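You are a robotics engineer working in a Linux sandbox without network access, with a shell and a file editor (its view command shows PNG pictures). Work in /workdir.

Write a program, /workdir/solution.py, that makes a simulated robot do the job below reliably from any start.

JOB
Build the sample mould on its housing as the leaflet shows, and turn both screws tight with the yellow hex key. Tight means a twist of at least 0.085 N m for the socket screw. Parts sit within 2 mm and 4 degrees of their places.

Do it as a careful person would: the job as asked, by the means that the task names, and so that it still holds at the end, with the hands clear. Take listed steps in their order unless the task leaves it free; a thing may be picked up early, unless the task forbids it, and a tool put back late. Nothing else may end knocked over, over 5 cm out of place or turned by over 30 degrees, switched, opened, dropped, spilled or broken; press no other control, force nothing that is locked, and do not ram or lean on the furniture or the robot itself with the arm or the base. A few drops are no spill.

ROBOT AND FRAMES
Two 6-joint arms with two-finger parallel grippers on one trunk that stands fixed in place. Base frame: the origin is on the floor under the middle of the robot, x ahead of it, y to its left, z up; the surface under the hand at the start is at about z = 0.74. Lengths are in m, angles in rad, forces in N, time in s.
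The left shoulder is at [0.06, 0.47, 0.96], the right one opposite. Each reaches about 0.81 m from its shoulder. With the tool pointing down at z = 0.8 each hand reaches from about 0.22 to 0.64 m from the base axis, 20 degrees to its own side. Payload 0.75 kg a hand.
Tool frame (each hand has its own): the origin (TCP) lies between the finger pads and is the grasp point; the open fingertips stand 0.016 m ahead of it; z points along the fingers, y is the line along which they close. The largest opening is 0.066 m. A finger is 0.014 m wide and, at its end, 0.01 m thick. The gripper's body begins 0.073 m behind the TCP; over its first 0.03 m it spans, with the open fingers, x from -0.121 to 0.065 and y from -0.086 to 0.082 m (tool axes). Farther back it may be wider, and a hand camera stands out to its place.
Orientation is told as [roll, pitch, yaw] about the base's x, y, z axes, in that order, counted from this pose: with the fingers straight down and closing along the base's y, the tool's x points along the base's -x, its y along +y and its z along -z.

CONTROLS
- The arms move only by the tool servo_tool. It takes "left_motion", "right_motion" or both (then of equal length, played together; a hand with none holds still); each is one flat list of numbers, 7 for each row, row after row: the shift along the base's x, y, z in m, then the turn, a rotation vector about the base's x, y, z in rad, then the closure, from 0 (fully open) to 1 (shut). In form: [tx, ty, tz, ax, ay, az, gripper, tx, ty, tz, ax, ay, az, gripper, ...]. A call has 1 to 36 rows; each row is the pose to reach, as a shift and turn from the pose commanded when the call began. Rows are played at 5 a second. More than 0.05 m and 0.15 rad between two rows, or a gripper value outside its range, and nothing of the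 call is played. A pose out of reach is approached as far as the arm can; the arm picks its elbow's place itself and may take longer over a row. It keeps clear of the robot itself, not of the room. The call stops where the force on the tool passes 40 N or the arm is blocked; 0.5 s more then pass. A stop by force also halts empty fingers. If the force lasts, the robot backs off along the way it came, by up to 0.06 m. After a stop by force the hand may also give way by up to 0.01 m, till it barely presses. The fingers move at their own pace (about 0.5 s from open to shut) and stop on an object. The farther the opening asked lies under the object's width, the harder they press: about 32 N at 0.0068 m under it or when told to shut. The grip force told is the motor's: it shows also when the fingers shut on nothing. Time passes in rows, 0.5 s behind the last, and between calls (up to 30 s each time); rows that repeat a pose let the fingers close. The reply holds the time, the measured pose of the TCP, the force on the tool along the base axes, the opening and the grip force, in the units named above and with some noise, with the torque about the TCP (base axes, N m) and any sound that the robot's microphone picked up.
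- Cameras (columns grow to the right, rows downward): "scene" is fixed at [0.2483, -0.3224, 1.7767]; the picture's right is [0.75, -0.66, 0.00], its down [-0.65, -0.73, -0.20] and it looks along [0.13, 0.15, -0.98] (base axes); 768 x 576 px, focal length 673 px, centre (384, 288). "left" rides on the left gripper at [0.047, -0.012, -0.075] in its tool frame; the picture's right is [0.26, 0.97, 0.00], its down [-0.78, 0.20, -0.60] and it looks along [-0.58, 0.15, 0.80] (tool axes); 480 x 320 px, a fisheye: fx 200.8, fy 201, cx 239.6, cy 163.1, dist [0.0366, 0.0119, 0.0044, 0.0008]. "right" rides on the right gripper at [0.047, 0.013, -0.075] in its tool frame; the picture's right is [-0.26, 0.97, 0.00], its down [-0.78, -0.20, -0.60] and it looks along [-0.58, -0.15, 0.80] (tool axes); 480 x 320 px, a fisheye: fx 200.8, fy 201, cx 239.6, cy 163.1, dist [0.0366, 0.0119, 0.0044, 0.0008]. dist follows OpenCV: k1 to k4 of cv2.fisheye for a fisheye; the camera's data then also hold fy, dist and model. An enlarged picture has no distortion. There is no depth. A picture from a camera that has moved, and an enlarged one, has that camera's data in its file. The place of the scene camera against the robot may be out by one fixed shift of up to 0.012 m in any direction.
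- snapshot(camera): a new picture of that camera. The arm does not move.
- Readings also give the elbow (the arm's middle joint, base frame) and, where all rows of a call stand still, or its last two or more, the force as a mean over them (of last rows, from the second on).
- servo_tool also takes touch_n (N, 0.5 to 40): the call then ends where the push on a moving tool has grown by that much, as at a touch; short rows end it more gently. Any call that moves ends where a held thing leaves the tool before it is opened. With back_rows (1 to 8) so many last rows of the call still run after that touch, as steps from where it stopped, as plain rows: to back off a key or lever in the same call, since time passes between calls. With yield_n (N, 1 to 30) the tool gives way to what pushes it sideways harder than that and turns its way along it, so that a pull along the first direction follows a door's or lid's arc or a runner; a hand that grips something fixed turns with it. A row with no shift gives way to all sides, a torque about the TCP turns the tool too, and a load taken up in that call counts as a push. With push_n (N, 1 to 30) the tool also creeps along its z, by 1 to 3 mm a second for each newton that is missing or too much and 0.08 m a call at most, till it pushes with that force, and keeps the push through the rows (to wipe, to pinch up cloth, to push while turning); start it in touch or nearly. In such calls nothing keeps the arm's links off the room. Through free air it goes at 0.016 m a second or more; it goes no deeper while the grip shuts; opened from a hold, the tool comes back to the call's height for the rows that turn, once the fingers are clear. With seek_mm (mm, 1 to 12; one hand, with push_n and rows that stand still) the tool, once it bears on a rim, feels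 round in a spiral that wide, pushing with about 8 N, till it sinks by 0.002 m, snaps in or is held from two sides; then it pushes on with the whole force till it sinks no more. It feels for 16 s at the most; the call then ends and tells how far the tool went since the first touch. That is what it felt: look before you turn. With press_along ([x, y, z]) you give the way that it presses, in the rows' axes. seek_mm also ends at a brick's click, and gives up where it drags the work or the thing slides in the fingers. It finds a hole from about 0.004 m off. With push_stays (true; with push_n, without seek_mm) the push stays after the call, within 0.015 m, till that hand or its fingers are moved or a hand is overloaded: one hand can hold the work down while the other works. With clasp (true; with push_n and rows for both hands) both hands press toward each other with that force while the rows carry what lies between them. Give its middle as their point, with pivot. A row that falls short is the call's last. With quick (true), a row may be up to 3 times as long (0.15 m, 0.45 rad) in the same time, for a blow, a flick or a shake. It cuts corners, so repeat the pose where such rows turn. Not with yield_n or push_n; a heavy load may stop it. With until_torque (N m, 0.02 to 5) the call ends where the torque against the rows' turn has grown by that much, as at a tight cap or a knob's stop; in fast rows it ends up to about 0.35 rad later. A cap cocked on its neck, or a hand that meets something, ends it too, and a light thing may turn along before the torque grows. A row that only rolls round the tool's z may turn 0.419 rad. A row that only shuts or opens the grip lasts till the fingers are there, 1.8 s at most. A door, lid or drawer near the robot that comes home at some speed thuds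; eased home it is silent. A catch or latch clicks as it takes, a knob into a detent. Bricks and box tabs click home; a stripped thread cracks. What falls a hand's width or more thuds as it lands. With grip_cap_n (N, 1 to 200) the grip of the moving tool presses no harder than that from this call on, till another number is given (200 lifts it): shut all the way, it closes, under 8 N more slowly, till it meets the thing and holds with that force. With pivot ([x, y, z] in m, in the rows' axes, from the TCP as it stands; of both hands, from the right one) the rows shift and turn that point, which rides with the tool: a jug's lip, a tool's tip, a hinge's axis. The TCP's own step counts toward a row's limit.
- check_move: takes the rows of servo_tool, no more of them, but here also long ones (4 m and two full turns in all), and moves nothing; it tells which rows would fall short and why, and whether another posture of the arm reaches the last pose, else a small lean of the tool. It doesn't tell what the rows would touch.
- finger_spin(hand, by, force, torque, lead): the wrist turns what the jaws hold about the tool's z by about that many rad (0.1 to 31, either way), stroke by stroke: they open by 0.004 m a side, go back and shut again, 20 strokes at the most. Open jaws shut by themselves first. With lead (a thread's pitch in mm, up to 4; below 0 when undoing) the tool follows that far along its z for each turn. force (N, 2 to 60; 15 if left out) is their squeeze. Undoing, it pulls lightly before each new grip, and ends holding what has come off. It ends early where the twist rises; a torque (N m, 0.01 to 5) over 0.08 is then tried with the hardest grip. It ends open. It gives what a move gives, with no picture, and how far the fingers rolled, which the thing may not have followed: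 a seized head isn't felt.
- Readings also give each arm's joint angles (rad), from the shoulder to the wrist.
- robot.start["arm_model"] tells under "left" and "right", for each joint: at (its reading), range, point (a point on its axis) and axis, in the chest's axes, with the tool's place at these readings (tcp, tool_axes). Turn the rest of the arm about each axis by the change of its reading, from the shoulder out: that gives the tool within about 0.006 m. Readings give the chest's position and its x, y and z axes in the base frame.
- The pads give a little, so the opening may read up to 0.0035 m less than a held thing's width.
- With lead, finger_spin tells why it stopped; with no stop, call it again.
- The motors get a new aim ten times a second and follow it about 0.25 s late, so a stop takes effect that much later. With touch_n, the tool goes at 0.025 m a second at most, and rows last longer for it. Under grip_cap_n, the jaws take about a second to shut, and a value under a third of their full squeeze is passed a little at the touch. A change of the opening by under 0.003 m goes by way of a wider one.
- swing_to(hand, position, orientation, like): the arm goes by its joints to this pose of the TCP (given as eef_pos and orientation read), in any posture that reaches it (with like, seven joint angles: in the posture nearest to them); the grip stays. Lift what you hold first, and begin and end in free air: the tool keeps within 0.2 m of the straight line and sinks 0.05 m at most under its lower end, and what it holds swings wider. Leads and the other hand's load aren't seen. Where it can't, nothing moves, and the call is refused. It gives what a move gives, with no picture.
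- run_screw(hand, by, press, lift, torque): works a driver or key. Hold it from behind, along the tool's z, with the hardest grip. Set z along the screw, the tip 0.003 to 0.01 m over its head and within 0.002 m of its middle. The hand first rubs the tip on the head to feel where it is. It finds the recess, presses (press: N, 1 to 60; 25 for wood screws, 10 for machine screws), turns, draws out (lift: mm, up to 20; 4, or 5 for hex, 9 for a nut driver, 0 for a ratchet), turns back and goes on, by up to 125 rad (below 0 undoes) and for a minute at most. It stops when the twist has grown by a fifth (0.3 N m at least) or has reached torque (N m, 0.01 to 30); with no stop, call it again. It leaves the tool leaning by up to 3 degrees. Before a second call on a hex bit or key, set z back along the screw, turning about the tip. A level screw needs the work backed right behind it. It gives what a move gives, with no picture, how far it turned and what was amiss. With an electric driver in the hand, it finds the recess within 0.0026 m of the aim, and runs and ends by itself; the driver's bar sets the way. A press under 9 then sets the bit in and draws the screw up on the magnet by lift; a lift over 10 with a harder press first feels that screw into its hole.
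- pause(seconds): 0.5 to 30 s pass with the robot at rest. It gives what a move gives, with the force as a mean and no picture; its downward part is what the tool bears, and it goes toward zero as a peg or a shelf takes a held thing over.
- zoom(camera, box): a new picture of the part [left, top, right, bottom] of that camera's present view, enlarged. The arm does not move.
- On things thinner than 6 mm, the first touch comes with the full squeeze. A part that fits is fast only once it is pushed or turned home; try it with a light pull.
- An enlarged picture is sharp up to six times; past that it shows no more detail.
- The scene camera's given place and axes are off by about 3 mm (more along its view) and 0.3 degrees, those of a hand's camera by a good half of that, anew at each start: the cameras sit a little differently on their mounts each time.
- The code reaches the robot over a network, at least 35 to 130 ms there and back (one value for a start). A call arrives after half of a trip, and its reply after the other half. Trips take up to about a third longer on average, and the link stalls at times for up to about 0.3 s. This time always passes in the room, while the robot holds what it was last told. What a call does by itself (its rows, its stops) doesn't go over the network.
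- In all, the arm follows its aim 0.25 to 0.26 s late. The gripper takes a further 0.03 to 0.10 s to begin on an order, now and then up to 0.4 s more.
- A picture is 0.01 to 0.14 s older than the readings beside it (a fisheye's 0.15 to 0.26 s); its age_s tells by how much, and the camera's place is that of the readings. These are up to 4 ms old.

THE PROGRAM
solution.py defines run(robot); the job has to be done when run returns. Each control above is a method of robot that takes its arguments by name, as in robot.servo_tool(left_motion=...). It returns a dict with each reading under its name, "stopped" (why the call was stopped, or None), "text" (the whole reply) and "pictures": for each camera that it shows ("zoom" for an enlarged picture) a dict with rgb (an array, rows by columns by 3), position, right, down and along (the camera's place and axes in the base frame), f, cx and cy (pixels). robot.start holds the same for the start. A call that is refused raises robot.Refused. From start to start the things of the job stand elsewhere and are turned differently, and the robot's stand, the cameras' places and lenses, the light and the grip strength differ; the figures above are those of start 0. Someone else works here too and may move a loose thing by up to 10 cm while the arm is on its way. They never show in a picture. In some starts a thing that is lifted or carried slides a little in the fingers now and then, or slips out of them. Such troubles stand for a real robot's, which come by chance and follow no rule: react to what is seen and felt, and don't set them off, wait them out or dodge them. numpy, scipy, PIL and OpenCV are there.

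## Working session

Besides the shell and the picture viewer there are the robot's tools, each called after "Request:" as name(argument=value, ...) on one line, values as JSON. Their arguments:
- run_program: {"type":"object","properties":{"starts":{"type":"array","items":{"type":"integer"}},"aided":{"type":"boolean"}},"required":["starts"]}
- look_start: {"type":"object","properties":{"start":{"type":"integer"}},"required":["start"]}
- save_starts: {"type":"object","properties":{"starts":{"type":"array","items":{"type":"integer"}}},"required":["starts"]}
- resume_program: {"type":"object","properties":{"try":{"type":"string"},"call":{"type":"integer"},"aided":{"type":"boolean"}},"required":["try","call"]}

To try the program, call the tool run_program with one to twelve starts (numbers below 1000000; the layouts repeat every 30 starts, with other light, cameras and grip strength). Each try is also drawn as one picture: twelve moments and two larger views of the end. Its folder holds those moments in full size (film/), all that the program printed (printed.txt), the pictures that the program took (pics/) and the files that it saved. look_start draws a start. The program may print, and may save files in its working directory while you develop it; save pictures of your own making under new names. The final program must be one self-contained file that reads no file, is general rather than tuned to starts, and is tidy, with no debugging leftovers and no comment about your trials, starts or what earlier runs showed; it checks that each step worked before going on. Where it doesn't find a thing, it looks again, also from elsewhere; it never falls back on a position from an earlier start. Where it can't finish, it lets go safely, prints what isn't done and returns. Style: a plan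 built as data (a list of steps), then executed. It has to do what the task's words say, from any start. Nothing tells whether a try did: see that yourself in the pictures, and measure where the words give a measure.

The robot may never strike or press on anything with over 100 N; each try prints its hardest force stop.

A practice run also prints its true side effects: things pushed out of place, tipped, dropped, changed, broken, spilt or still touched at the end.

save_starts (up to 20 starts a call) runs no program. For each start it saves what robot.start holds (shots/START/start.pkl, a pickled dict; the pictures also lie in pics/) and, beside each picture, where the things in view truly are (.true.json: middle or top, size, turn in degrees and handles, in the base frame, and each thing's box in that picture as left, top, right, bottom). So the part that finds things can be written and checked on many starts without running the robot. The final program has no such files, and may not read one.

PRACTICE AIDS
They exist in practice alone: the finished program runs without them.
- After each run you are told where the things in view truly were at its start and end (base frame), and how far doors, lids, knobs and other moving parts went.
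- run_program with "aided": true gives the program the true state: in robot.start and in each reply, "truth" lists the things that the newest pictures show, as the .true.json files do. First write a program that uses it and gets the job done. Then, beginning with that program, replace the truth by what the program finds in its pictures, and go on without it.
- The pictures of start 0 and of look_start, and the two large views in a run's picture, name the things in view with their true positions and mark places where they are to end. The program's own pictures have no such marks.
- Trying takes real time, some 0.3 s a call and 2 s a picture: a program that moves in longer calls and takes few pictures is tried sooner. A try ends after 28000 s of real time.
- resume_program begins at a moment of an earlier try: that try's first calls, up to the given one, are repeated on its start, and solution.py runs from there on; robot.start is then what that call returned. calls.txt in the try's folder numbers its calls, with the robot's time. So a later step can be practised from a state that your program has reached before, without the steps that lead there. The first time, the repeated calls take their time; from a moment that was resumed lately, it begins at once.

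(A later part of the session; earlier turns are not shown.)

```bash
cd /workdir && ls && wc -l src/*.py && cat src/a_kin.py src/b_shape.py
```

```text
__pycache__
cam0.pkl
dev.py
e10.py
e2.py
e3.py
e4.py
e5.py
e6.py
e7.py
e8.py
e9.py
err0.pkl
err30.pkl
err60.pkl
g1.py
g10.py
g11.py
g12.py
g13.py
g14.py
g2.py
g3.py
g4.py
g5.py
g6.py
g7.py
g8.py
g9.py
hs.py
lg.py
map0.pkl
meas.py
mk.sh
mont.py
pics
rect.py
runs
shots
solution.py
src
src_old
start0
t1.py
tab.py
v
  152 src/a_kin.py
  165 src/b_shape.py
  237 src/c_fit.py
  130 src/d_models.py
   51 src/e_belief.py
  216 src/f_arm.py
  199 src/g_cell.py
   41 src/x_exp.py
   61 src/y_dev.py
 1252 total
from collections import namedtuple
from functools import cached_property, lru_cache
from itertools import product

import cv2
import numpy as np
from scipy.linalg import block_diag
from scipy.spatial import ConvexHull
from scipy.spatial.transform import Rotation

# ---------------------------------------------------------------- rigid motions

UP = np.array([0.0, 0.0, 1.0])
TOOL_DOWN = np.diag([-1.0, 1.0, -1.0])
MM = 0.001
DEG = np.pi / 180


def rot(vector):
    return cv2.Rodrigues(np.asarray(vector, float).reshape(3, 1))[0]


def rotvec(matrix):
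    return Rotation.from_matrix(matrix[:3, :3]).as_rotvec()


def pose(position=(0, 0, 0), axes=None):
    T = np.eye(4)
    T[:3, 3] = position
    if axes is not None:
        T[:3, :3] = axes
    return T


def flat(position, yaw):
    return pose(position, rot(UP * yaw))


def inv(T):
    return pose(-T[:3, :3].T @ T[:3, 3], T[:3, :3].T)


def carry(T, points):
    return np.asarray(points, float) @ T[:3, :3].T + T[:3, 3]


def shifted(T, shift):
    return pose(T[:3, 3] + shift, T[:3, :3])


def turned(T, vector, about):
    R = rot(vector)
    return pose(about + R @ (T[:3, 3] - about), R @ T[:3, :3])


def between(A, B, share):
    turn = rotvec(B[:3, :3] @ A[:3, :3].T)
    return pose(A[:3, 3] + share * (B[:3, 3] - A[:3, 3]), rot(turn * share) @ A[:3, :3])


def gap(A, B):
    """The shift and the turn that lead from A to B, as one vector of six."""
    return np.r_[B[:3, 3] - A[:3, 3], rotvec(B[:3, :3] @ A[:3, :3].T)]


def nudged(T, step):
    return pose(T[:3, 3] + step[:3], rot(step[3:]) @ T[:3, :3])


def norm(v):
    return float(np.linalg.norm(v))


def unit(v):
    return np.asarray(v, float) / max(norm(v), 1e-12)


def wrap(angle, period=2 * np.pi):
    return (angle + period / 2) % period - period / 2


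def yaw_of(T):
    return np.arctan2(T[1, 0], T[0, 0])


def tilt_of(T):
    return np.arccos(np.clip(T[2, 2], -1, 1))


def heading(angle):
    return np.array([np.cos(angle), np.sin(angle), 0.0])


# ---------------------------------------------------------------- kinematics

class Chain:
    """Forward and inverse kinematics of one arm, built from the robot's arm model."""

    REAL = [0, 1, 3, 4, 5, 6]

    def __init__(self, model, chest):
        points = np.array(model['point'])[self.REAL] + chest
        self.limits = np.array(model['range'])[self.REAL]
        self.sign = np.sign(model['axis'][0][2])
        self.shoulder = points[1]
        self.upper = norm(points[2] - points[1])
        self.fore = norm(points[4] - points[2])
        self.hand = norm(np.array(model['tcp']) + chest - points[4])
        arm = points[2] - points[1]
        outward = heading(self.sign * model['at'][0])
        self.crook = np.arctan2(arm @ outward, arm[2]) - model['at'][1]

    def frames(self, q):
        """The tool's pose and, for each joint, a point on its axis and the axis."""
        R1 = rot(UP * self.sign * q[0])
        side = R1[:, 1]
        elbow = self.shoulder + self.upper * (rot(side * (q[1] + self.crook)) @ UP)
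        R3 = R1 @ rot([0, q[1] + q[2], 0])
        wrist = elbow + self.fore * R3[:, 2]
        R4 = R3 @ rot([0, 0, self.sign * q[3]])
        R5 = R4 @ rot([0, q[4], 0])
        R6 = R5 @ rot([0, 0, self.sign * q[5]])
        points = np.array([self.shoulder, self.shoulder, elbow, wrist, wrist, wrist])
        axes = np.array([UP * self.sign, side, side, self.sign * R3[:, 2], R4[:, 1], self.sign * R5[:, 2]])
        return pose(wrist + self.hand * R6[:, 2], R6), points, axes

    def fk(self, q):
        return self.frames(q)[0]

    def jacobian(self, q, point=(0, 0, 0)):
        T, points, axes = self.frames(q)
        return np.vstack([np.cross(axes, carry(T, point) - points).T, axes.T])

    def ik(self, T):
        """Joint angles with the elbow up and the wrist unflipped, or None beyond reach."""
        d = T[:3, 3] - self.hand * T[:3, 2] - self.shoulder
        reach = norm(d)
        cosine = (reach ** 2 - self.upper ** 2 - self.fore ** 2) / (2 * self.upper * self.fore)
        if abs(cosine) >= 1:
            return None
        bend = np.arccos(cosine)
        swing = np.arctan2(d[1], d[0])
        lean = np.arctan2(np.hypot(d[0], d[1]), d[2]) - np.arctan2(
            self.fore * np.sin(bend), self.upper + self.fore * cosine)
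        W = (rot(UP * swing) @ rot([0, lean + bend, 0])).T @ T[:3, :3]
        return np.array([self.sign * swing, lean - self.crook, bend + self.crook,
                         self.sign * np.arctan2(W[1, 2], W[0, 2]), np.arccos(np.clip(W[2, 2], -1, 1)),
                         self.sign * np.arctan2(W[2, 1], -W[2, 0])])

    def room(self, q):
        """How far the nearest joint is from its end."""
        return float(min((q - self.limits[:, 0]).min(), (self.limits[:, 1] - q).min()))


# ---------------------------------------------------------------- shapes

class Solid:
    """A convex body, kept as the planes of its faces."""

    def __init__(self, corners):
        self.corners = np.asarray(corners, float)
        self.planes = np.unique(np.round(ConvexHull(self.corners).equations, 7), axis=0)
        self.middle = (self.corners.min(0) + self.corners.max(0)) / 2
        self.radius = np.linalg.norm(self.corners - self.middle, axis=1).max()

    def skeleton(self, step):
        """Points along the edges."""
        hull = ConvexHull(self.corners)
        points = [self.corners[hull.vertices]]
        for k, others in enumerate(hull.neighbors):
            for n in others[others > k]:
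                a, b = self.corners[np.intersect1d(hull.simplices[k], hull.simplices[n])]
                if hull.equations[k, :3] @ hull.equations[n, :3] < 0.999 and norm(b - a) > step:
                    points.append(np.linspace(a, b, int(norm(b - a) / step) + 2)[1:-1])
        return np.vstack(points)

    def outside(self, point):
        return (self.planes[:, :3] @ point + self.planes[:, 3]).max()

    def hides(self, eye, points, grown):
        at_eye = self.planes[:, :3] @ eye + self.planes[:, 3] - grown
        rate = (points - eye) @ self.planes[:, :3].T
        with np.errstate(divide='ignore', invalid='ignore'):
            t = -at_eye / rate
        enter = np.where(rate < 0, t, 0).max(1)
        leave = np.where(rate > 0, t, 1).min(1)
        return np.maximum(enter, 0) < np.minimum(leave, 1)


def box_corners(xs, ys, zs):
    return np.array([[x, y, z] for x in xs for y in ys for z in zs], float)


class Shape:
    """The visible edges of a thing and the solids that it fills. Sizes are given in mm."""

    def __init__(self, grain=6):
        self.lines, self.rings, self.flanks, self.solids = [], [], [], []
        self.grain = grain * MM

    def solid(self, corners):
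        self.solids.append(Solid(np.asarray(corners, float) * MM))
        return self

    def outline(self, corners, closed=True):
        corners = np.asarray(corners, float) * MM
        ends = np.roll(corners, -1, 0) if closed else corners[1:]
        self.lines += list(zip(corners, ends))
        return self

    def rectangle(self, xs, ys, z):
        return self.outline([(xs[0], ys[0], z), (xs[1], ys[0], z), (xs[1], ys[1], z), (xs[0], ys[1], z)])

    def block(self, xs, ys, zs, filled=True):
        for z in zs:
            self.rectangle(xs, ys, z)
        for x in xs:
            for y in ys:
                self.outline([(x, y, zs[0]), (x, y, zs[1])], closed=False)
        return self.solid(box_corners(xs, ys, zs)) if filled else self

    def ring(self, x, y, z, diameter):
        self.rings.append((np.array([x, y, z]) * MM, diameter / 2 * MM))
        return self

    def rod(self, x, y, zs, diameter, top=None, rims=(True, True)):
        """An upright cylinder or, with another diameter at its top, a cone."""
        widths = (diameter, top or diameter)
        self.flanks.append([(np.array([x, y, z]) * MM, d / 2 * MM) for z, d in zip(zs, widths)])
        for z, d, rim in zip(zs, widths, rims):
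            if rim:
                self.ring(x, y, z, d)
        angles = np.arange(12) * np.pi / 6
        return self.solid([(x + d / 2 * np.cos(a), y + d / 2 * np.sin(a), z)
                           for z, d in zip(zs, widths) for a in angles])

    @cached_property
    def corners(self):
        points = np.vstack([solid.corners for solid in self.solids])
        return points[ConvexHull(points).vertices]

    @cached_property
    def middle(self):
        return (self.corners.min(0) + self.corners.max(0)) / 2

    @cached_property
    def radius(self):
        return np.linalg.norm(self.corners - self.middle, axis=1).max()

    @cached_property
    def skeleton(self):
        return np.vstack([solid.skeleton(max(self.grain, solid.radius / 8)) for solid in self.solids])

    @cached_property
    def planes(self):
        most = max(len(solid.planes) for solid in self.solids)
        return np.stack([np.resize(solid.planes, (most, 4)) for solid in self.solids], 1)

    def distance(self, points, within):
        """How near the nearest of the points comes, up to a limit; below zero inside."""
        points = points[((points - self.middle) ** 2).sum(1) < (self.radius + within) ** 2]
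        if not len(points):
            return within
        return min(within, (self.planes[..., :3] @ points.T + self.planes[..., 3:]).max(0).min())

    def edge_points(self, eye, step):
        """Points on the edges as seen from the eye, their directions and the number of each one's edge."""
        lines = list(self.lines)
        for (low, r_low), (high, r_high) in self.flanks:
            away = max(norm((eye - low)[:2]), 1e-9)
            height = (eye - low)[2] / (high - low)[2]
            cosine = (r_low + (r_high - r_low) * height) / away
            if abs(cosine) < 0.9:
                for side in (-1, 1):
                    out = heading(np.arctan2(eye[1] - low[1], eye[0] - low[0]) + side * np.arccos(cosine))
                    lines.append((low + r_low * out, high + r_high * out))
        points, directions = [], []
        for a, b in lines:
            count = int(np.clip(norm(b - a) / step, 1, 80))
            points.append(a + (np.arange(count)[:, None] + 0.5) / count * (b - a))
            directions.append(np.tile(unit(b - a), (count, 1)))
        for middle, radius in self.rings:
            count = 2 * int(np.clip(2 * np.pi * radius / step, 5, 24))
            angles = np.arange(count) * 2 * np.pi / count
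            cos, sin, zero = np.cos(angles), np.sin(angles), np.zeros(count)
            points.append(middle + radius * np.c_[cos, sin, zero])
            directions.append(np.c_[-sin, cos, zero])
        numbers = np.repeat(np.arange(len(points)), [len(p) for p in points])
        return np.vstack(points), np.vstack(directions), numbers


class Node:
    """A pose, relative to a parent if there is one."""

    def __init__(self, T, parent=None, shape=None):
        self.T, self.parent, self.shape = T, parent, shape

    @property
    def world(self):
        return self.T if self.parent is None else self.parent.world @ self.T

    def lineage(self):
        return [self] + ([] if self.parent is None else self.parent.lineage())

    def sensitivity(self):
        """How the pose, in its own axes, changes with the numbers that the belief keeps for it."""
        return np.eye(6)

    def correct(self, step):
        self.T = self.T @ pose(step[:3], rot(step[3:]))


def spread_of(shift_mm, turn_deg, axes=np.eye(3)):
    """The covariance of a pose that may be off by so much along and about these axes."""
    sizes = np.r_[np.ones(3) * shift_mm * MM, np.ones(3) * turn_deg * DEG]
    both = block_diag(axes, axes)
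    return both @ np.diag(sizes ** 2 + 1e-12) @ both.T
```

```bash
cd /workdir && cat src/c_fit.py src/d_models.py
```

```text
# ---------------------------------------------------------------- pictures and edge fitting

DIRECTIONS = 8


def camera_pose(picture):
    axes = np.array([picture['right'], picture['down'], picture['along']], float).T
    u, _, vt = np.linalg.svd(axes)
    return pose(picture['position'], u @ vt)


class View:
    """An undistorted picture, the node of its camera and the things that may block it."""

    def __init__(self, picture, node, screens=()):
        self.rgb = np.asarray(picture['rgb'])[..., :3].astype(np.float32)
        self.f = float(picture['f'])
        self.centre = np.array([picture['cx'], picture['cy']], float) - 0.5
        self.size = np.array(self.rgb.shape[1::-1])
        self.node, self.screens = node, list(screens)
        self.smooth = cv2.GaussianBlur(self.rgb, (0, 0), 0.8)
        self.maps = {}

    def project(self, points):
        local = carry(inv(self.node.world), points)
        depth = np.maximum(local[..., 2:], 1e-4)
        return self.centre + self.f * local[..., :2] / depth, local[..., 2]

    def inside(self, pixels, border=3):
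        return np.all((pixels > border) & (pixels < self.size - 1 - border), -1)

    def on_plane(self, pixels, height):
        T = self.node.world
        flat_rays = (np.asarray(pixels, float) - self.centre) / self.f
        rays = np.concatenate([flat_rays, np.ones_like(flat_rays[..., :1])], -1) @ T[:3, :3].T
        return T[:3, 3] + rays * ((height - T[2, 3]) / rays[..., 2:])

    def colours(self, pixels):
        pixels = np.asarray(pixels, np.float32)
        grid = pixels.reshape(len(pixels), -1, 2)
        found = cv2.remap(self.smooth, grid[..., 0], grid[..., 1], cv2.INTER_LINEAR, borderMode=cv2.BORDER_REPLICATE)
        return found.reshape(pixels.shape[:-1] + (3,))

    def edge_evidence(self, blur, directions, pixels):
        """How much of an edge lies across these directions near these pixels."""
        if 0 not in self.maps:
            self.maps[0] = oriented_edges(self.smooth)
        shrink = max(1, blur // 2)
        if blur not in self.maps:
            kernel = np.ones((2 * int(blur / 2 + 0.5) + 1,) * 2, np.uint8)
            self.maps[blur] = np.array([
                cv2.GaussianBlur(cv2.dilate(m, kernel)[::shrink, ::shrink], (0, 0), 0.6 * blur / shrink)
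                for m in self.maps[0]])
        maps = self.maps[blur]
        columns, rows = (np.clip((pixels[..., k] / shrink + 0.5).astype(np.int32), 0, maps.shape[2 - k] - 1)
                         for k in (0, 1))
        return maps[directions, rows, columns]

    def clear(self, points, things):
        return in_sight(self.node.world[:3, 3], points, [(t.shape, t.world) for t in things], self.screens)


def in_sight(eye, points, bodies, screens):
    """Which points no body and no screen hides from the eye. Screens are less exact, so they count as larger."""
    seen = np.ones(len(points), bool)
    lengths = np.linalg.norm(points - eye, axis=1)
    rays = (points - eye) / lengths[:, None]

    def passing(middle, radius):
        along = np.clip(rays @ middle, 0, lengths)
        return seen & (middle @ middle - along * (2 * rays @ middle - along) < (radius + 2 * MM) ** 2)

    for (shape, T), grown in [(b, -0.12 * MM) for b in bodies] + [(s, 1.2 * MM) for s in screens]:
        if not shape.solids or not passing(carry(T, shape.middle) - eye, shape.radius).any():
            continue
        local_eye, local = (eye - T[:3, 3]) @ T[:3, :3], (points - T[:3, 3]) @ T[:3, :3]
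        for solid in shape.solids:
            near = passing(carry(T, solid.middle) - eye, solid.radius)
            if near.any() and solid.outside(local_eye) > grown:
                seen[near] = ~solid.hides(local_eye, local[near], grown)
    return seen


def oriented_edges(image, level=3.0):
    gx = cv2.Sobel(image, cv2.CV_32F, 1, 0, scale=1 / 8)
    gy = cv2.Sobel(image, cv2.CV_32F, 0, 1, scale=1 / 8)
    xx, yy, xy = (cv2.GaussianBlur(m.mean(2), (0, 0), 0.7) for m in (gx * gx, gy * gy, gx * gy))
    strength = np.sqrt(np.hypot(xx - yy, 2 * xy))
    weight = strength ** 2 / (strength ** 2 + level ** 2)
    cos, sin = (xx - yy) / (strength ** 2 + 1e-6), 2 * xy / (strength ** 2 + 1e-6)
    angles = np.arange(DIRECTIONS, dtype=np.float32) * np.float32(2 * np.pi / DIRECTIONS)
    return np.array([weight * np.maximum(cos * np.cos(a) + sin * np.sin(a), 0) ** 2 for a in angles], np.float32)


class Trace:
    """The edge points of one thing in one view, and how they move with the free nodes."""

    def __init__(self, view, thing, others, free, spacing):
        camera, T = view.node.world, thing.world
        eye = carry(inv(T), camera[:3, 3])
        step = spacing * max(norm(eye) - 0.03, 0.05) / view.f
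        points, directions, numbers = thing.shape.edge_points(eye, step)
        points, directions = carry(T, points), directions @ T[:3, :3].T
        pixels, depth = view.project(points)
        along = view.project(points + 1e-4 * directions)[0] - pixels
        speed = np.linalg.norm(along, axis=1)
        keep = view.inside(pixels) & (depth > 0.02) & (speed * depth > 0.2e-4 * view.f)
        keep[keep] = view.clear(points[keep], others)
        self.view, self.thing = view, thing
        self.pixels, self.numbers, points = pixels[keep], numbers[keep], points[keep]
        self.along = along[keep] / speed[keep, None]
        self.normals = self.along[:, ::-1] * [-1, 1]
        slope = (self.pixels - view.centre) / view.f
        lens = (camera[:3, :2].T[None] - slope[..., None] * camera[:3, 2]) * (view.f / depth[keep])[:, None, None]
        self.motion = np.zeros((len(points), 2, 6 * len(free)))
        for k, node in enumerate(free):
            sign = (node in thing.lineage()) - (node in view.node.lineage())
            if sign:
                W = node.world
                arms = np.cross((points - W[:3, 3])[:, None], lens)
                self.motion[..., 6 * k:6 * k + 6] = sign * np.concatenate([lens @ W[:3, :3], arms @ W[:3, :3]], -1)
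        self.rows = np.einsum('ni,nij->nj', self.normals, self.motion)

    def search(self, reach):
        """The strongest few edges along each point's normal: their offsets and how sure each is."""
        steps = np.arange(-reach - 1.5, reach + 1.6, 0.5)
        line = self.pixels[:, None] + steps[None, :, None] * self.normals[:, None]
        profile = sum(self.view.colours(line + s * self.along[:, None]) for s in (-1.5, 0, 1.5)) / 3
        slope = np.sqrt(((profile[:, 2:] - profile[:, :-2]) ** 2).mean(-1))
        left, middle, right = slope[:, :-2], slope[:, 1:-1], slope[:, 2:]
        peaks = np.where((middle > left) & (middle >= right), middle, 0)
        best = np.argsort(-peaks, 1)[:, :4]
        a, b, c, height = (np.take_along_axis(m, best, 1) for m in (left, middle, right, peaks))
        self.offsets = steps[2:-2][best] + 0.25 * (c - a) / np.maximum(2 * b - a - c, 1e-3) * (height > 0)
        self.sureness = height ** 2 / (height ** 2 + 2.5 ** 2) * np.sqrt(height / np.maximum(height[:, :1], 1e-6))


class Fit:
    """Moves the free nodes until the things' edges lie on the edges in the views."""

    def __init__(self, views, things, free, prior, blockers=()):
        self.views, self.things, self.free = list(views), list(things), list(free)
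        self.blockers = list(dict.fromkeys(self.things + list(blockers)))
        self.start = [node.T.copy() for node in self.free]
        self.prior = self.covariance = prior
        self.support, self.seen = {}, {}

    def traces(self, spacing):
        found = [Trace(view, thing, self.blockers, self.free, spacing) for view in self.views for thing in self.things]
        return [trace for trace in found if len(trace.pixels) > 2]

    def offset(self):
        steps = [inv(T) @ node.T for T, node in zip(self.start, self.free)]
        return np.concatenate([np.r_[S[:3, 3], rotvec(S)] for S in steps])

    def move(self, step):
        for node, part in zip(self.free, step.reshape(-1, 6)):
            Node.correct(node, part)

    def undo(self):
        for T, node in zip(self.start, self.free):
            node.T = T.copy()

    def run(self, tries=800):
        """Search as widely as the prior asks for, then refine."""
        traces = self.traces(9)
        if traces:
            root = np.linalg.cholesky(self.prior)
            rows = np.vstack([t.rows for t in traces]) @ root
            sweeps, ways = np.linalg.svd(rows / np.sqrt(len(rows)), full_matrices=False)[1:]
            if norm(sweeps) > 2.5:
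                self.rough(traces, root @ ways[sweeps > 0.5][:8].T, norm(sweeps), tries)
            self.fine((7, 4, 3) if norm(sweeps) > 1.2 else (4, 3))
        return self

    def rough(self, traces, root, sweep, tries):
        """A random search over the prior, narrowing round the best guesses."""
        random = np.random.default_rng(0)
        size = root.shape[1]
        guesses = random.standard_normal((tries, size)) * random.choice([0.7, 1.4], (tries, 1))
        guesses[0] = 0
        count = sum(len(t.pixels) for t in traces)
        for blur in [b for b in (12, 8, 8, 5, 5, 3, 3, 2, 2) if b <= max(3, 0.7 * sweep)]:
            score = -0.004 * (guesses ** 2).sum(1)
            for t in traces:
                kind = np.round(np.arctan2(t.normals[:, 1], t.normals[:, 0]) / np.pi * DIRECTIONS).astype(int)
                moves = (t.motion @ root).reshape(-1, size).astype(np.float32)
                at = (guesses.astype(np.float32) @ moves.T).reshape(tries, -1, 2) + t.pixels.astype(np.float32)
                score = score + t.view.edge_evidence(blur, kind % DIRECTIONS, at).sum(1) / count
            best = guesses[np.argsort(-score)[:tries // 25]]
            parents = best[(random.random(tries) ** 2 * len(best)).astype(int)]
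            mix = best[random.integers(len(best), size=tries)] - best[random.integers(len(best), size=tries)]
            guesses = parents + mix * random.random((tries, 1)) * 0.7 + random.standard_normal((tries, size)) * min(
                0.3, 0.25 * blur / sweep)
            guesses[:len(best)] = best
        self.move(root @ guesses[0])

    def fine(self, reaches=(8, 4, 3)):
        """Least squares on the edges found near each point, each weighed by how well it agrees."""
        information = np.linalg.inv(self.prior)
        for reach in reaches:
            traces = self.traces(5)
            self.support, self.seen = dict.fromkeys(self.things, 0.0), dict.fromkeys(self.things, 0)
            if not traces:
                break
            for t in traces:
                t.search(reach)
            rows = np.vstack([t.rows for t in traces])
            offsets = np.vstack([t.offsets for t in traces])
            sureness = np.vstack([t.sureness for t in traces])
            share = np.concatenate([1 / np.sqrt(np.bincount(t.numbers)[t.numbers]) for t in traces])
            pull, step = information @ self.offset(), np.zeros(len(information))
            for width in np.geomspace(reach / 2, max(0.8, reach / 6), 7):
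                misses = offsets - (rows @ step)[:, None]
                likely = sureness * np.exp(-0.5 * (misses / width) ** 2)
                weights = likely / (likely.sum(1, keepdims=True) + 0.15)
                scaled = weights * share[:, None] / max(0.6, 0.5 * width) ** 2
                normal = rows.T @ (rows * scaled.sum(1)[:, None]) + information
                step = np.linalg.solve(normal, rows.T @ (scaled * offsets).sum(1) - pull)
            self.covariance = np.linalg.inv(normal)
            self.move(step)
            hits = (sureness * np.exp(-0.5 * (misses / 1.2) ** 2)).max(1)
            for t, part in zip(traces, np.split(hits, np.cumsum([len(t.pixels) for t in traces]))):
                self.support[t.thing] += part.sum()
                self.seen[t.thing] += len(part)
        return self

    def quality(self, things=None):
        """The share of the things' visible edges that the views bear out."""
        things = self.things if things is None else things
        return sum(self.support.get(t, 0) for t in things) / (sum(self.seen.get(t, 0) for t in things) + 5)

    def spread(self, node):
        k = 6 * self.free.index(node)
        return self.covariance[k:k + 6, k:k + 6]


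# ---------------------------------------------------------------- the things of the job, in mm

TABLE = 0.74


def plate_shape(half_length, height, holes):
    shape = Shape().block((-half_length, half_length), (-25, 25), (0, height))
    for x, diameter in holes:
        for side in {x, -x}:
            shape.ring(side, 0, height, diameter)
    return shape


def core_plate_shape():
    shape = Shape().block((-70, 70), (-25, 25), (0, 20), filled=False)
    shape.block((-23.5, 23.5), (-16.5, 16.5), (12, 20), filled=False)
    shape.solid(box_corners((-70, 70), (-25, 25), (0, 12)))
    for side in (-1, 1):
        shape.solid(box_corners((side * 23.5, side * 70), (-25, 25), (0, 20)))
        shape.solid(box_corners((-70, 70), (side * 16.5, side * 25), (0, 20)))
        shape.ring(side * 38, 0, 20, 11).ring(side * 13, 0, 12, 7)
    return shape


def insert_shape():
    shape = Shape().block((-23, 23), (-16, 16), (0, 16))
    for side in (-1, 1):
        shape.rectangle((side * 6, side * 20), (-11, 11), 16).ring(side * 13, 0, 14.5, 7)
    shape.solids = [Solid(box_corners((-23, 23), (-16, 16), (0, 14.4)) * MM)]
    for side in (-1, 1):
        shape.solid(box_corners((-23, 23), (side * 11, side * 16), (0, 16)))
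        shape.solid(box_corners((side * 20, side * 23), (-16, 16), (0, 16)))
    return shape


def bush_shape():
    shape = Shape().rod(0, 0, (0, 11.5), 12).block((-27, 27), (-13, 13), (11.5, 19.2)).rod(0, 0, (19.2, 25.7), 18)
    return shape.ring(18, 0, 19.2, 7.4).ring(-18, 0, 19.2, 7.4)


def key_shape():
    shape = Shape().rod(0, 0, (0, 88), 5.3, rims=(True, False))
    for y in (-7, 7):
        for z in (89, 103):
            shape.outline([(-31, y, z), (31, y, z)], closed=False)
    for x in (-35, 35):
        for y in (-6, 6):
            shape.outline([(x, y, 91), (x, y, 101)], closed=False)
        for z in (90, 102):
            shape.outline([(x, -5, z), (x, 5, z)], closed=False)
    return shape.solid(box_corners((-35, 35), (-7, 7), (89, 103)))


def housing_shape():
    shape = Shape().block((-99.7, 99.7), (-44.6, 44.6), (0, 15.7))
    for side in (-1, 1):
        shape.block((side * 52.3, side * 69.9), (-24.7, 24.7), (15.7, 66))
        shape.rod(side * 38, 0, (15.7, 99.5), 9.8, rims=(True, False))
        shape.rod(side * 38, 0, (99.5, 103.7), 9.8, top=5.5, rims=(False, True))
        for y in (-36, 36):
            shape.ring(side * 91, y, 18, 4).ring(side * 91, y, 17, 8)
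    return shape


def pin_rack_shape():
    shape = Shape().block((-70, 70), (-16, 16), (0, 11.9))
    for x in (16, 58):
        shape.rod(x, 0, (11.9, 23), 8.7)
    return shape.ring(-55, 0, 11.9, 11).ring(-18, 0, 11.9, 11)


def screw_rack_shape():
    shape = Shape().block((-85, 85), (-16, 16), (0, 19.9))
    return shape.ring(-45, 0, 19.9, 13).ring(20, 0, 19.9, 7).ring(65, 0, 19.9, 7)


def leaflet_shape():
    return Shape(20).solid([(x, y, z) for x in (-210, 210) for y, z in ((-97, 0), (97, 0), (56, 265), (62, 265))])


SHAPES = {
    'ejector plate': plate_shape(50, 10, [(38, 11), (13, 11)]),
    'retainer plate': plate_shape(50, 10, [(38, 11), (13, 7)]),
    'core plate': core_plate_shape(),
    'cavity plate': plate_shape(70, 20, [(38, 11), (18, 6.5), (0, 13)]),
    'insert': insert_shape(),
    'bush': bush_shape(),
    'pin': Shape().rod(0, 0, (0, 5), 10).rod(0, 0, (5, 70.3), 6, rims=(True, False)).ring(0, 0, 71, 4.6),
    'spring': Shape().rod(0, 0, (0, 29), 19.6).ring(0, 0, 29, 11.7).ring(0, 0, 0, 11.7),
    'screw': Shape().rod(0, 0, (0, 14), 5.8, rims=(True, False)).rod(0, 0, (14, 19.7), 10).ring(0, 0, 20, 6.3),
    'key': key_shape(),
    'housing': housing_shape(),
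    'pin rack': pin_rack_shape(),
    'screw rack': screw_rack_shape(),
    'leaflet': leaflet_shape(),
    'key stand': Shape().block((-18, 18), (-18, 18), (0, 45)).ring(0, 0, 45, 7.4),
}

FINGER_SECTIONS = [(15, -2, 8.5, 0, 2.5), (-35, -22, 26, 4, 24), (-52, -25, 31, 5, 27), (-73, -22, 27, 6, 27)]
FINGER_EDGES = [[(7.5, -0.17, 15), (-0.9, -0.17, 15)], [(-2.5, 0.15, 12.2), (-15.7, 3.84, -20)],
                [(8.4, 4, 13), (13.05, 13.56, -10)]]
PAD = ((-7, 7), (0, 10), (-5, 16))
HAND_BLOCKS = [((-20, 24), (-82, 82), (-105, -73)), ((-38, 32), (-82, 82), (-112, -90)),
               ((-40, 20), (-22, 22), (-140, -100)), ((-121, -62), (-26, 26), (-142, -93)),
               ((-70, -35), (-20, 20), (-138, -110)), ((-33, 33), (-33, 33), (-230, -135))]


@lru_cache(None)
def hand_shape(opening, camera_side):
    """The gripper at this opening, with its camera as the last solid."""
    shape = Shape(5)
    for side in (-1, 1):
        shape.solid([(x, side * (opening / 2 + y), z) for z, back, front, inner, outer in FINGER_SECTIONS
                     for x in (back, front) for y in (inner, outer)])
        shape.solid((box_corners(*PAD) + [0, opening / 2, 0]) * [1, side, 1])
    for block in HAND_BLOCKS:
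        shape.solid(box_corners(*block))
    return shape.solid(box_corners((22, 65), (-14 * camera_side - 12, -14 * camera_side + 12), (-95, -71)))


def fingertip_shape(opening):
    shape = Shape()
    for side, edge in product((-1, 1), FINGER_EDGES):
        shape.outline((np.array(edge) + [0, opening / 2, 0]) * [1, side, 1], closed=False)
    return shape


LINK_SHAPE = Shape(30).solid(box_corners((-45, 45), (-45, 45), (-20, 300)))
```

```bash
cd /workdir && cat src/e_belief.py src/f_arm.py
```

```text
# ---------------------------------------------------------------- what is known, and how well

class Belief:
    """The joint covariance of all poses and of the arms' errors: an extended Kalman filter."""

    def __init__(self):
        self.P = np.zeros((0, 0))
        self.slots = {}

    def enter(self, node, spread):
        """Start afresh with this node."""
        if node not in self.slots:
            self.slots[node] = slice(len(self.P), len(self.P) + len(spread))
            self.P = block_diag(self.P, spread)
        self.fade(node, np.zeros(len(spread)), spread)

    def loosen(self, node, spread):
        self.fade(node, np.ones(len(spread)), spread)

    def fade(self, node, kept, spread):
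        slot = self.slots[node]
        self.P[slot] *= kept[:, None]
        self.P[:, slot] *= kept
        self.P[slot, slot] += spread

    def sensitivity(self, nodes):
        G = np.zeros((6 * len(nodes), len(self.P)))
        for k, node in enumerate(nodes):
            G[6 * k:6 * k + 6, self.slots[node]] = node.sensitivity()
        return G

    def spread(self, nodes):
        G = self.sensitivity(nodes)
        return G @ self.P @ G.T + 1e-12 * np.eye(len(G))

    def fit(self, views, things, blockers=()):
        nodes = [n for node in list(things) + [view.node for view in views] for n in node.lineage()]
        free = [node for node in dict.fromkeys(nodes) if node in self.slots]
        return Fit(views, things, free, self.spread(free), blockers)

    def absorb(self, fit):
        """Take over a fit's result, and what follows from it for everything else."""
        offset = fit.offset()
        fit.undo()
        gain = np.linalg.solve(fit.prior, self.sensitivity(fit.free) @ self.P).T
        self.P -= gain @ (fit.prior - fit.covariance) @ gain.T
        self.P = (self.P + self.P.T) / 2
        for node, slot in self.slots.items():
            node.correct(gain[slot] @ offset)


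# ---------------------------------------------------------------- the arms

WIDEST = 0.066
ERROR_SIZES = np.r_[np.array([0.7, 0.7, 0.7, 1.0, 3.0, 3.0]) * DEG, np.ones(3) * 8 * MM]
WOBBLE = np.r_[np.ones(3) * 1.0 * MM, np.ones(3) * 0.3 * DEG]
JITTER = np.r_[np.ones(3) * 0.1 * MM, np.ones(3) * 0.05 * DEG]
JOINT_SETS = [np.flatnonzero(on) for on in product((0, 1), repeat=6) if any(on)]


class Trouble(Exception):
    """A step went wrong in a way that another go may mend."""


class Arm(Node):
    """One arm; the node is the pose where its tool truly is.

    The errors are the offsets of the six joints, the shift of the arm's base, and a rest that
    changes with the posture. The joints stick and sag, so each one is commanded beyond its aim.
    """

    def __init__(self, robot, side, belief):
        super().__init__(np.eye(4))
        self.robot, self.side, self.belief = robot, side, belief
        self.sign = 1 if side == 'left' else -1
        self.chain = Chain(robot.start['arm_model'][side], np.array(robot.start['chest position']))
        self.errors = np.zeros(15)
        self.learnt = np.zeros((2, 6))
        self.opening, self.held, self.other = WIDEST, None, None
        self.q = self.command = np.array(robot.start[side + '_joint angles'])[Chain.REAL]
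        belief.enter(self, np.diag(np.r_[ERROR_SIZES, WOBBLE] ** 2))
        self.sense(robot.start)
        picture = robot.start['pictures'][side]
        self.camera = Node(inv(self.T) @ camera_pose(picture), self)
        self.lens = picture['f'], np.array([picture['cx'], picture['cy']]), np.array(picture['rgb'].shape[1::-1])
        belief.enter(self.camera, spread_of((2, 2, 3), 0.2))

    def true_pose(self, q):
        return nudged(shifted(self.chain.fk(q + self.errors[:6]), self.errors[6:9]), self.errors[9:])

    def joints_for(self, T):
        """The joint readings at which the tool is truly at this pose, or None."""
        q = self.chain.ik(shifted(nudged(T, -self.errors[9:]), -self.errors[6:9]))
        return None if q is None else q - self.errors[:6]

    def sensitivity(self):
        G = np.c_[self.chain.jacobian(self.q + self.errors[:6]), np.eye(6)[:, :3], np.eye(6)]
        return block_diag(self.T[:3, :3].T, self.T[:3, :3].T) @ G

    def correct(self, step):
        self.errors += step
        self.T = self.true_pose(self.q)

    def sense(self, reply):
        axes = Rotation.from_euler('xyz', reply[self.side + '_orientation']).as_matrix() @ TOOL_DOWN
        coarse = np.array(reply[self.side + '_joint angles'])[Chain.REAL]
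        q = self.chain.ik(pose(reply[self.side + '_eef_pos'], axes))
        q = coarse if q is None or np.abs(q - coarse).max() > 0.1 else q
        kept = np.exp(-norm(q - self.q) / 0.6)
        self.errors[9:] *= kept
        self.belief.fade(self, np.r_[np.ones(9), np.full(6, kept)],
                         np.diag(np.r_[np.zeros(9), WOBBLE ** 2 * (1 - kept ** 2) + JITTER ** 2]))
        self.q, self.T = q, self.true_pose(q)
        self.width = reply[self.side + '_grip_width']
        self.wrench = np.r_[reply[self.side + '_wrist_force'], reply[self.side + '_torque']]
        self.shape = hand_shape(round(self.width / MM), self.sign)

    def call(self, control, **arguments):
        reply = getattr(self.robot, control)(**arguments)
        self.sense(reply)
        self.other.sense(reply)
        return reply

    def bodies(self, q=None, loaded=True):
        """The shapes of the hand, of the two links and of the load, each with its pose."""
        q = self.q if q is None else q
        T, (_, points, axes) = self.true_pose(q), self.chain.frames(q)
        found = [(self.shape, T)]
        for a, b in (points[1:3], points[2:4]):
            along = unit(b - a)
            found.append((LINK_SHAPE, pose(a, np.c_[np.cross(axes[1], along), axes[1], along])))
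        return found + ([(self.held.shape, T @ self.held.T)] if self.held and loaded else [])

    def band(self, q):
        """By how much each joint ends beyond its command when it turns forward (first row) and backward."""
        T, points, _ = self.chain.frames(q)
        reach = norm(((T[:3, 3] + points[3]) / 2 - points[0])[:2])
        middle = np.array([0, 1 + 48 * reach, 7, 0, 0, 0]) * 1e-3
        half = np.array([3, 10 + 23 * reach, 10.5, 3.5, 5, 4]) * 1e-3
        return np.array([middle - half, middle + half]) + self.learnt

    def play(self, commands, openings=None):
        """Send joint commands as rows of poses."""
        openings = [self.opening] * len(commands) if openings is None else openings
        rows, last = [], self.command
        for command, opening in zip(commands, openings):
            step = gap(self.chain.fk(last), self.chain.fk(command))
            count = 1 + int(max(norm(step[:3]) / 0.044, norm(step[3:]) / 0.14))
            rows += [(last + (command - last) * (k + 1) / count, opening) for k in range(count)]
            last = command
        for first in range(0, len(rows), 36):
            begin = self.chain.fk(self.command)
            motion = [np.r_[gap(begin, self.chain.fk(command)), np.clip(1 - opening / WIDEST, 0, 1)]
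                      for command, opening in rows[first:first + 36]]
            self.command, self.opening = rows[first:first + 36][-1]
            self.check(self.call('servo_tool', **{self.side + '_motion': np.concatenate(motion).tolist()}))

    def swing(self, command):
        """Send one joint command. This is far more exact than a row."""
        T = self.chain.fk(command)
        try:
            reply = self.call('swing_to', hand=self.side, position=T[:3, 3].tolist(),
                              orientation=Rotation.from_matrix(T[:3, :3] @ TOOL_DOWN).as_euler('xyz').tolist(),
                              like=np.insert(command, 2, 0).tolist())
        except self.robot.Refused:
            return self.play([command])
        self.command = command
        self.check(reply)

    def check(self, reply):
        if reply['stopped'] and 'left the tool' not in reply['stopped']:
            self.command = self.q
            self.learnt[:] = 0
            raise Trouble(f'the {self.side} hand was stopped: {reply["stopped"]}')

    def commands_for(self, path):
        """The commands that give these joint readings, and which way each joint turns last (or 0)."""
        lag, anchor, ways, commands = self.q - self.command, self.q, np.zeros(6), []
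        for q in path:
            turning = np.abs(q - anchor) > 0.3e-3
            ways = np.where(turning, np.sign(q - anchor), ways)
            anchor = np.where(turning, q, anchor)
            command = q - np.where(ways == 0, lag, np.where(ways > 0, *self.band(q)))
            command[2] = max(command[2], self.chain.crook + 0.08)
            commands.append(command)
        return commands, ways

    def follow(self, path):
        """Go through these joint readings, one to a row."""
        self.learnt *= 0.5
        self.play(self.commands_for(path)[0])

    def step_to(self, q, free=True):
        """One short move. In free air, learn from where the joints end."""
        before = self.q
        (command,), ways = self.commands_for([q])
        slack = command - (q - before) - self.command
        if np.abs(q - before).max() > 8e-3 and np.abs(slack).max() > 12e-3:
            self.swing(self.command + 0.85 * slack)
        self.swing(command)
        if free:
            stuck = (self.q - before) * ways < np.minimum(0.3 * np.abs(q - before), 1.5e-3)
            news = (self.q - q) * np.abs(ways) - stuck * ways * 0.05 * np.ptp(self.band(q), axis=0)
            self.learnt += np.where(ways > 0, [news, 0.3 * news], [0.3 * news, news])
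            self.learnt = np.clip(self.learnt, -0.02, 0.02)

    def line_to(self, T, stride):
        """The joint readings along a straight line, so many metres apart."""
        step = gap(self.T, T)
        count = 1 + int(max(norm(step[:3]) / stride, norm(step[3:]) / (4 * stride)))
        path = [self.joints_for(between(self.T, T, (k + 1) / count)) for k in range(count)]
        if any(q is None for q in path) or np.abs(np.diff([self.q] + path, axis=0)).max() > 1.5:
            raise Trouble(f'the {self.side} hand cannot reach that far')
        return path

    def glide(self, T, stride=0.025, free=True):
        for q in self.line_to(T, stride):
            self.step_to(q, free)

    def miss(self, T, point):
        return np.r_[carry(T, point) - carry(self.T, point), gap(self.T, T)[3:]]

    def thriftiest(self, miss, point, weights):
        """The joint step that mends a small miss with the least slack to take up."""
        J = self.chain.jacobian(self.q + self.errors[:6], point) * weights[:, None]
        slack = np.abs(self.band(self.q) - (self.q - self.command))
        best, least = np.zeros(6), norm(miss * weights) ** 2
        for joints in JOINT_SETS:
            A = J[:, joints]
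            step = np.linalg.solve(A.T @ A + 1e-4 * np.eye(len(joints)), A.T @ (miss * weights))
            doubt = 0.12 * np.where(step > 0, *slack[:, joints]) + 0.15 * np.abs(step) + 0.3e-3
            cost = norm(A @ step - miss * weights) ** 2 + norm(A * doubt) ** 2
            if cost < least:
                best, least = np.zeros(6), cost
                best[joints] = step
        return best

    def settle(self, T, point=(0, 0, 0), within=(0.5, 0.7, 1.0, 0.7), tries=10):
        """Creep up on a pose, till the point is within so many mm sideways and in height, and so many
        degrees of lean and of turn."""
        sideways, height, lean, turn = within
        weights = sideways * MM / np.array([sideways * MM] * 2 + [height * MM] + [lean * DEG] * 2 + [turn * DEG])
        for attempt in range(tries + 1):
            miss = self.miss(T, point)
            worst = max(norm(part) for part in np.split(miss * weights, [2, 3, 5])) / (sideways * MM)
            if worst < 1 or attempt == tries:
                return worst < 1
            step = self.thriftiest(miss, point, weights)
            if not step.any() or worst > 8:
                step = self.line_to(T, 1)[-1] - self.q
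            self.step_to(self.q + step)

    def grip(self, opening, pace=0.008):
        """Open or shut the fingers, by so many metres a row."""
        count = int(np.clip(abs(opening - self.width) / pace, 1, 8))
        self.play([self.command] * (count + 2), list(np.linspace(self.width, opening, count + 1)[1:]) + [opening] * 2)
        return self.width

    def fisheye(self, points, T=None):
        """Where points lie in the hand camera's picture."""
        f, centre, _ = self.lens
        local = carry(inv((self.T if T is None else T) @ self.camera.T), points)
        aside = np.linalg.norm(local[:, :2], axis=1, keepdims=True) + 1e-9
        angle = np.arctan2(aside, local[:, 2:])
        return centre + f * angle * (1 + 0.04 * angle ** 2) * local[:, :2] / aside
```

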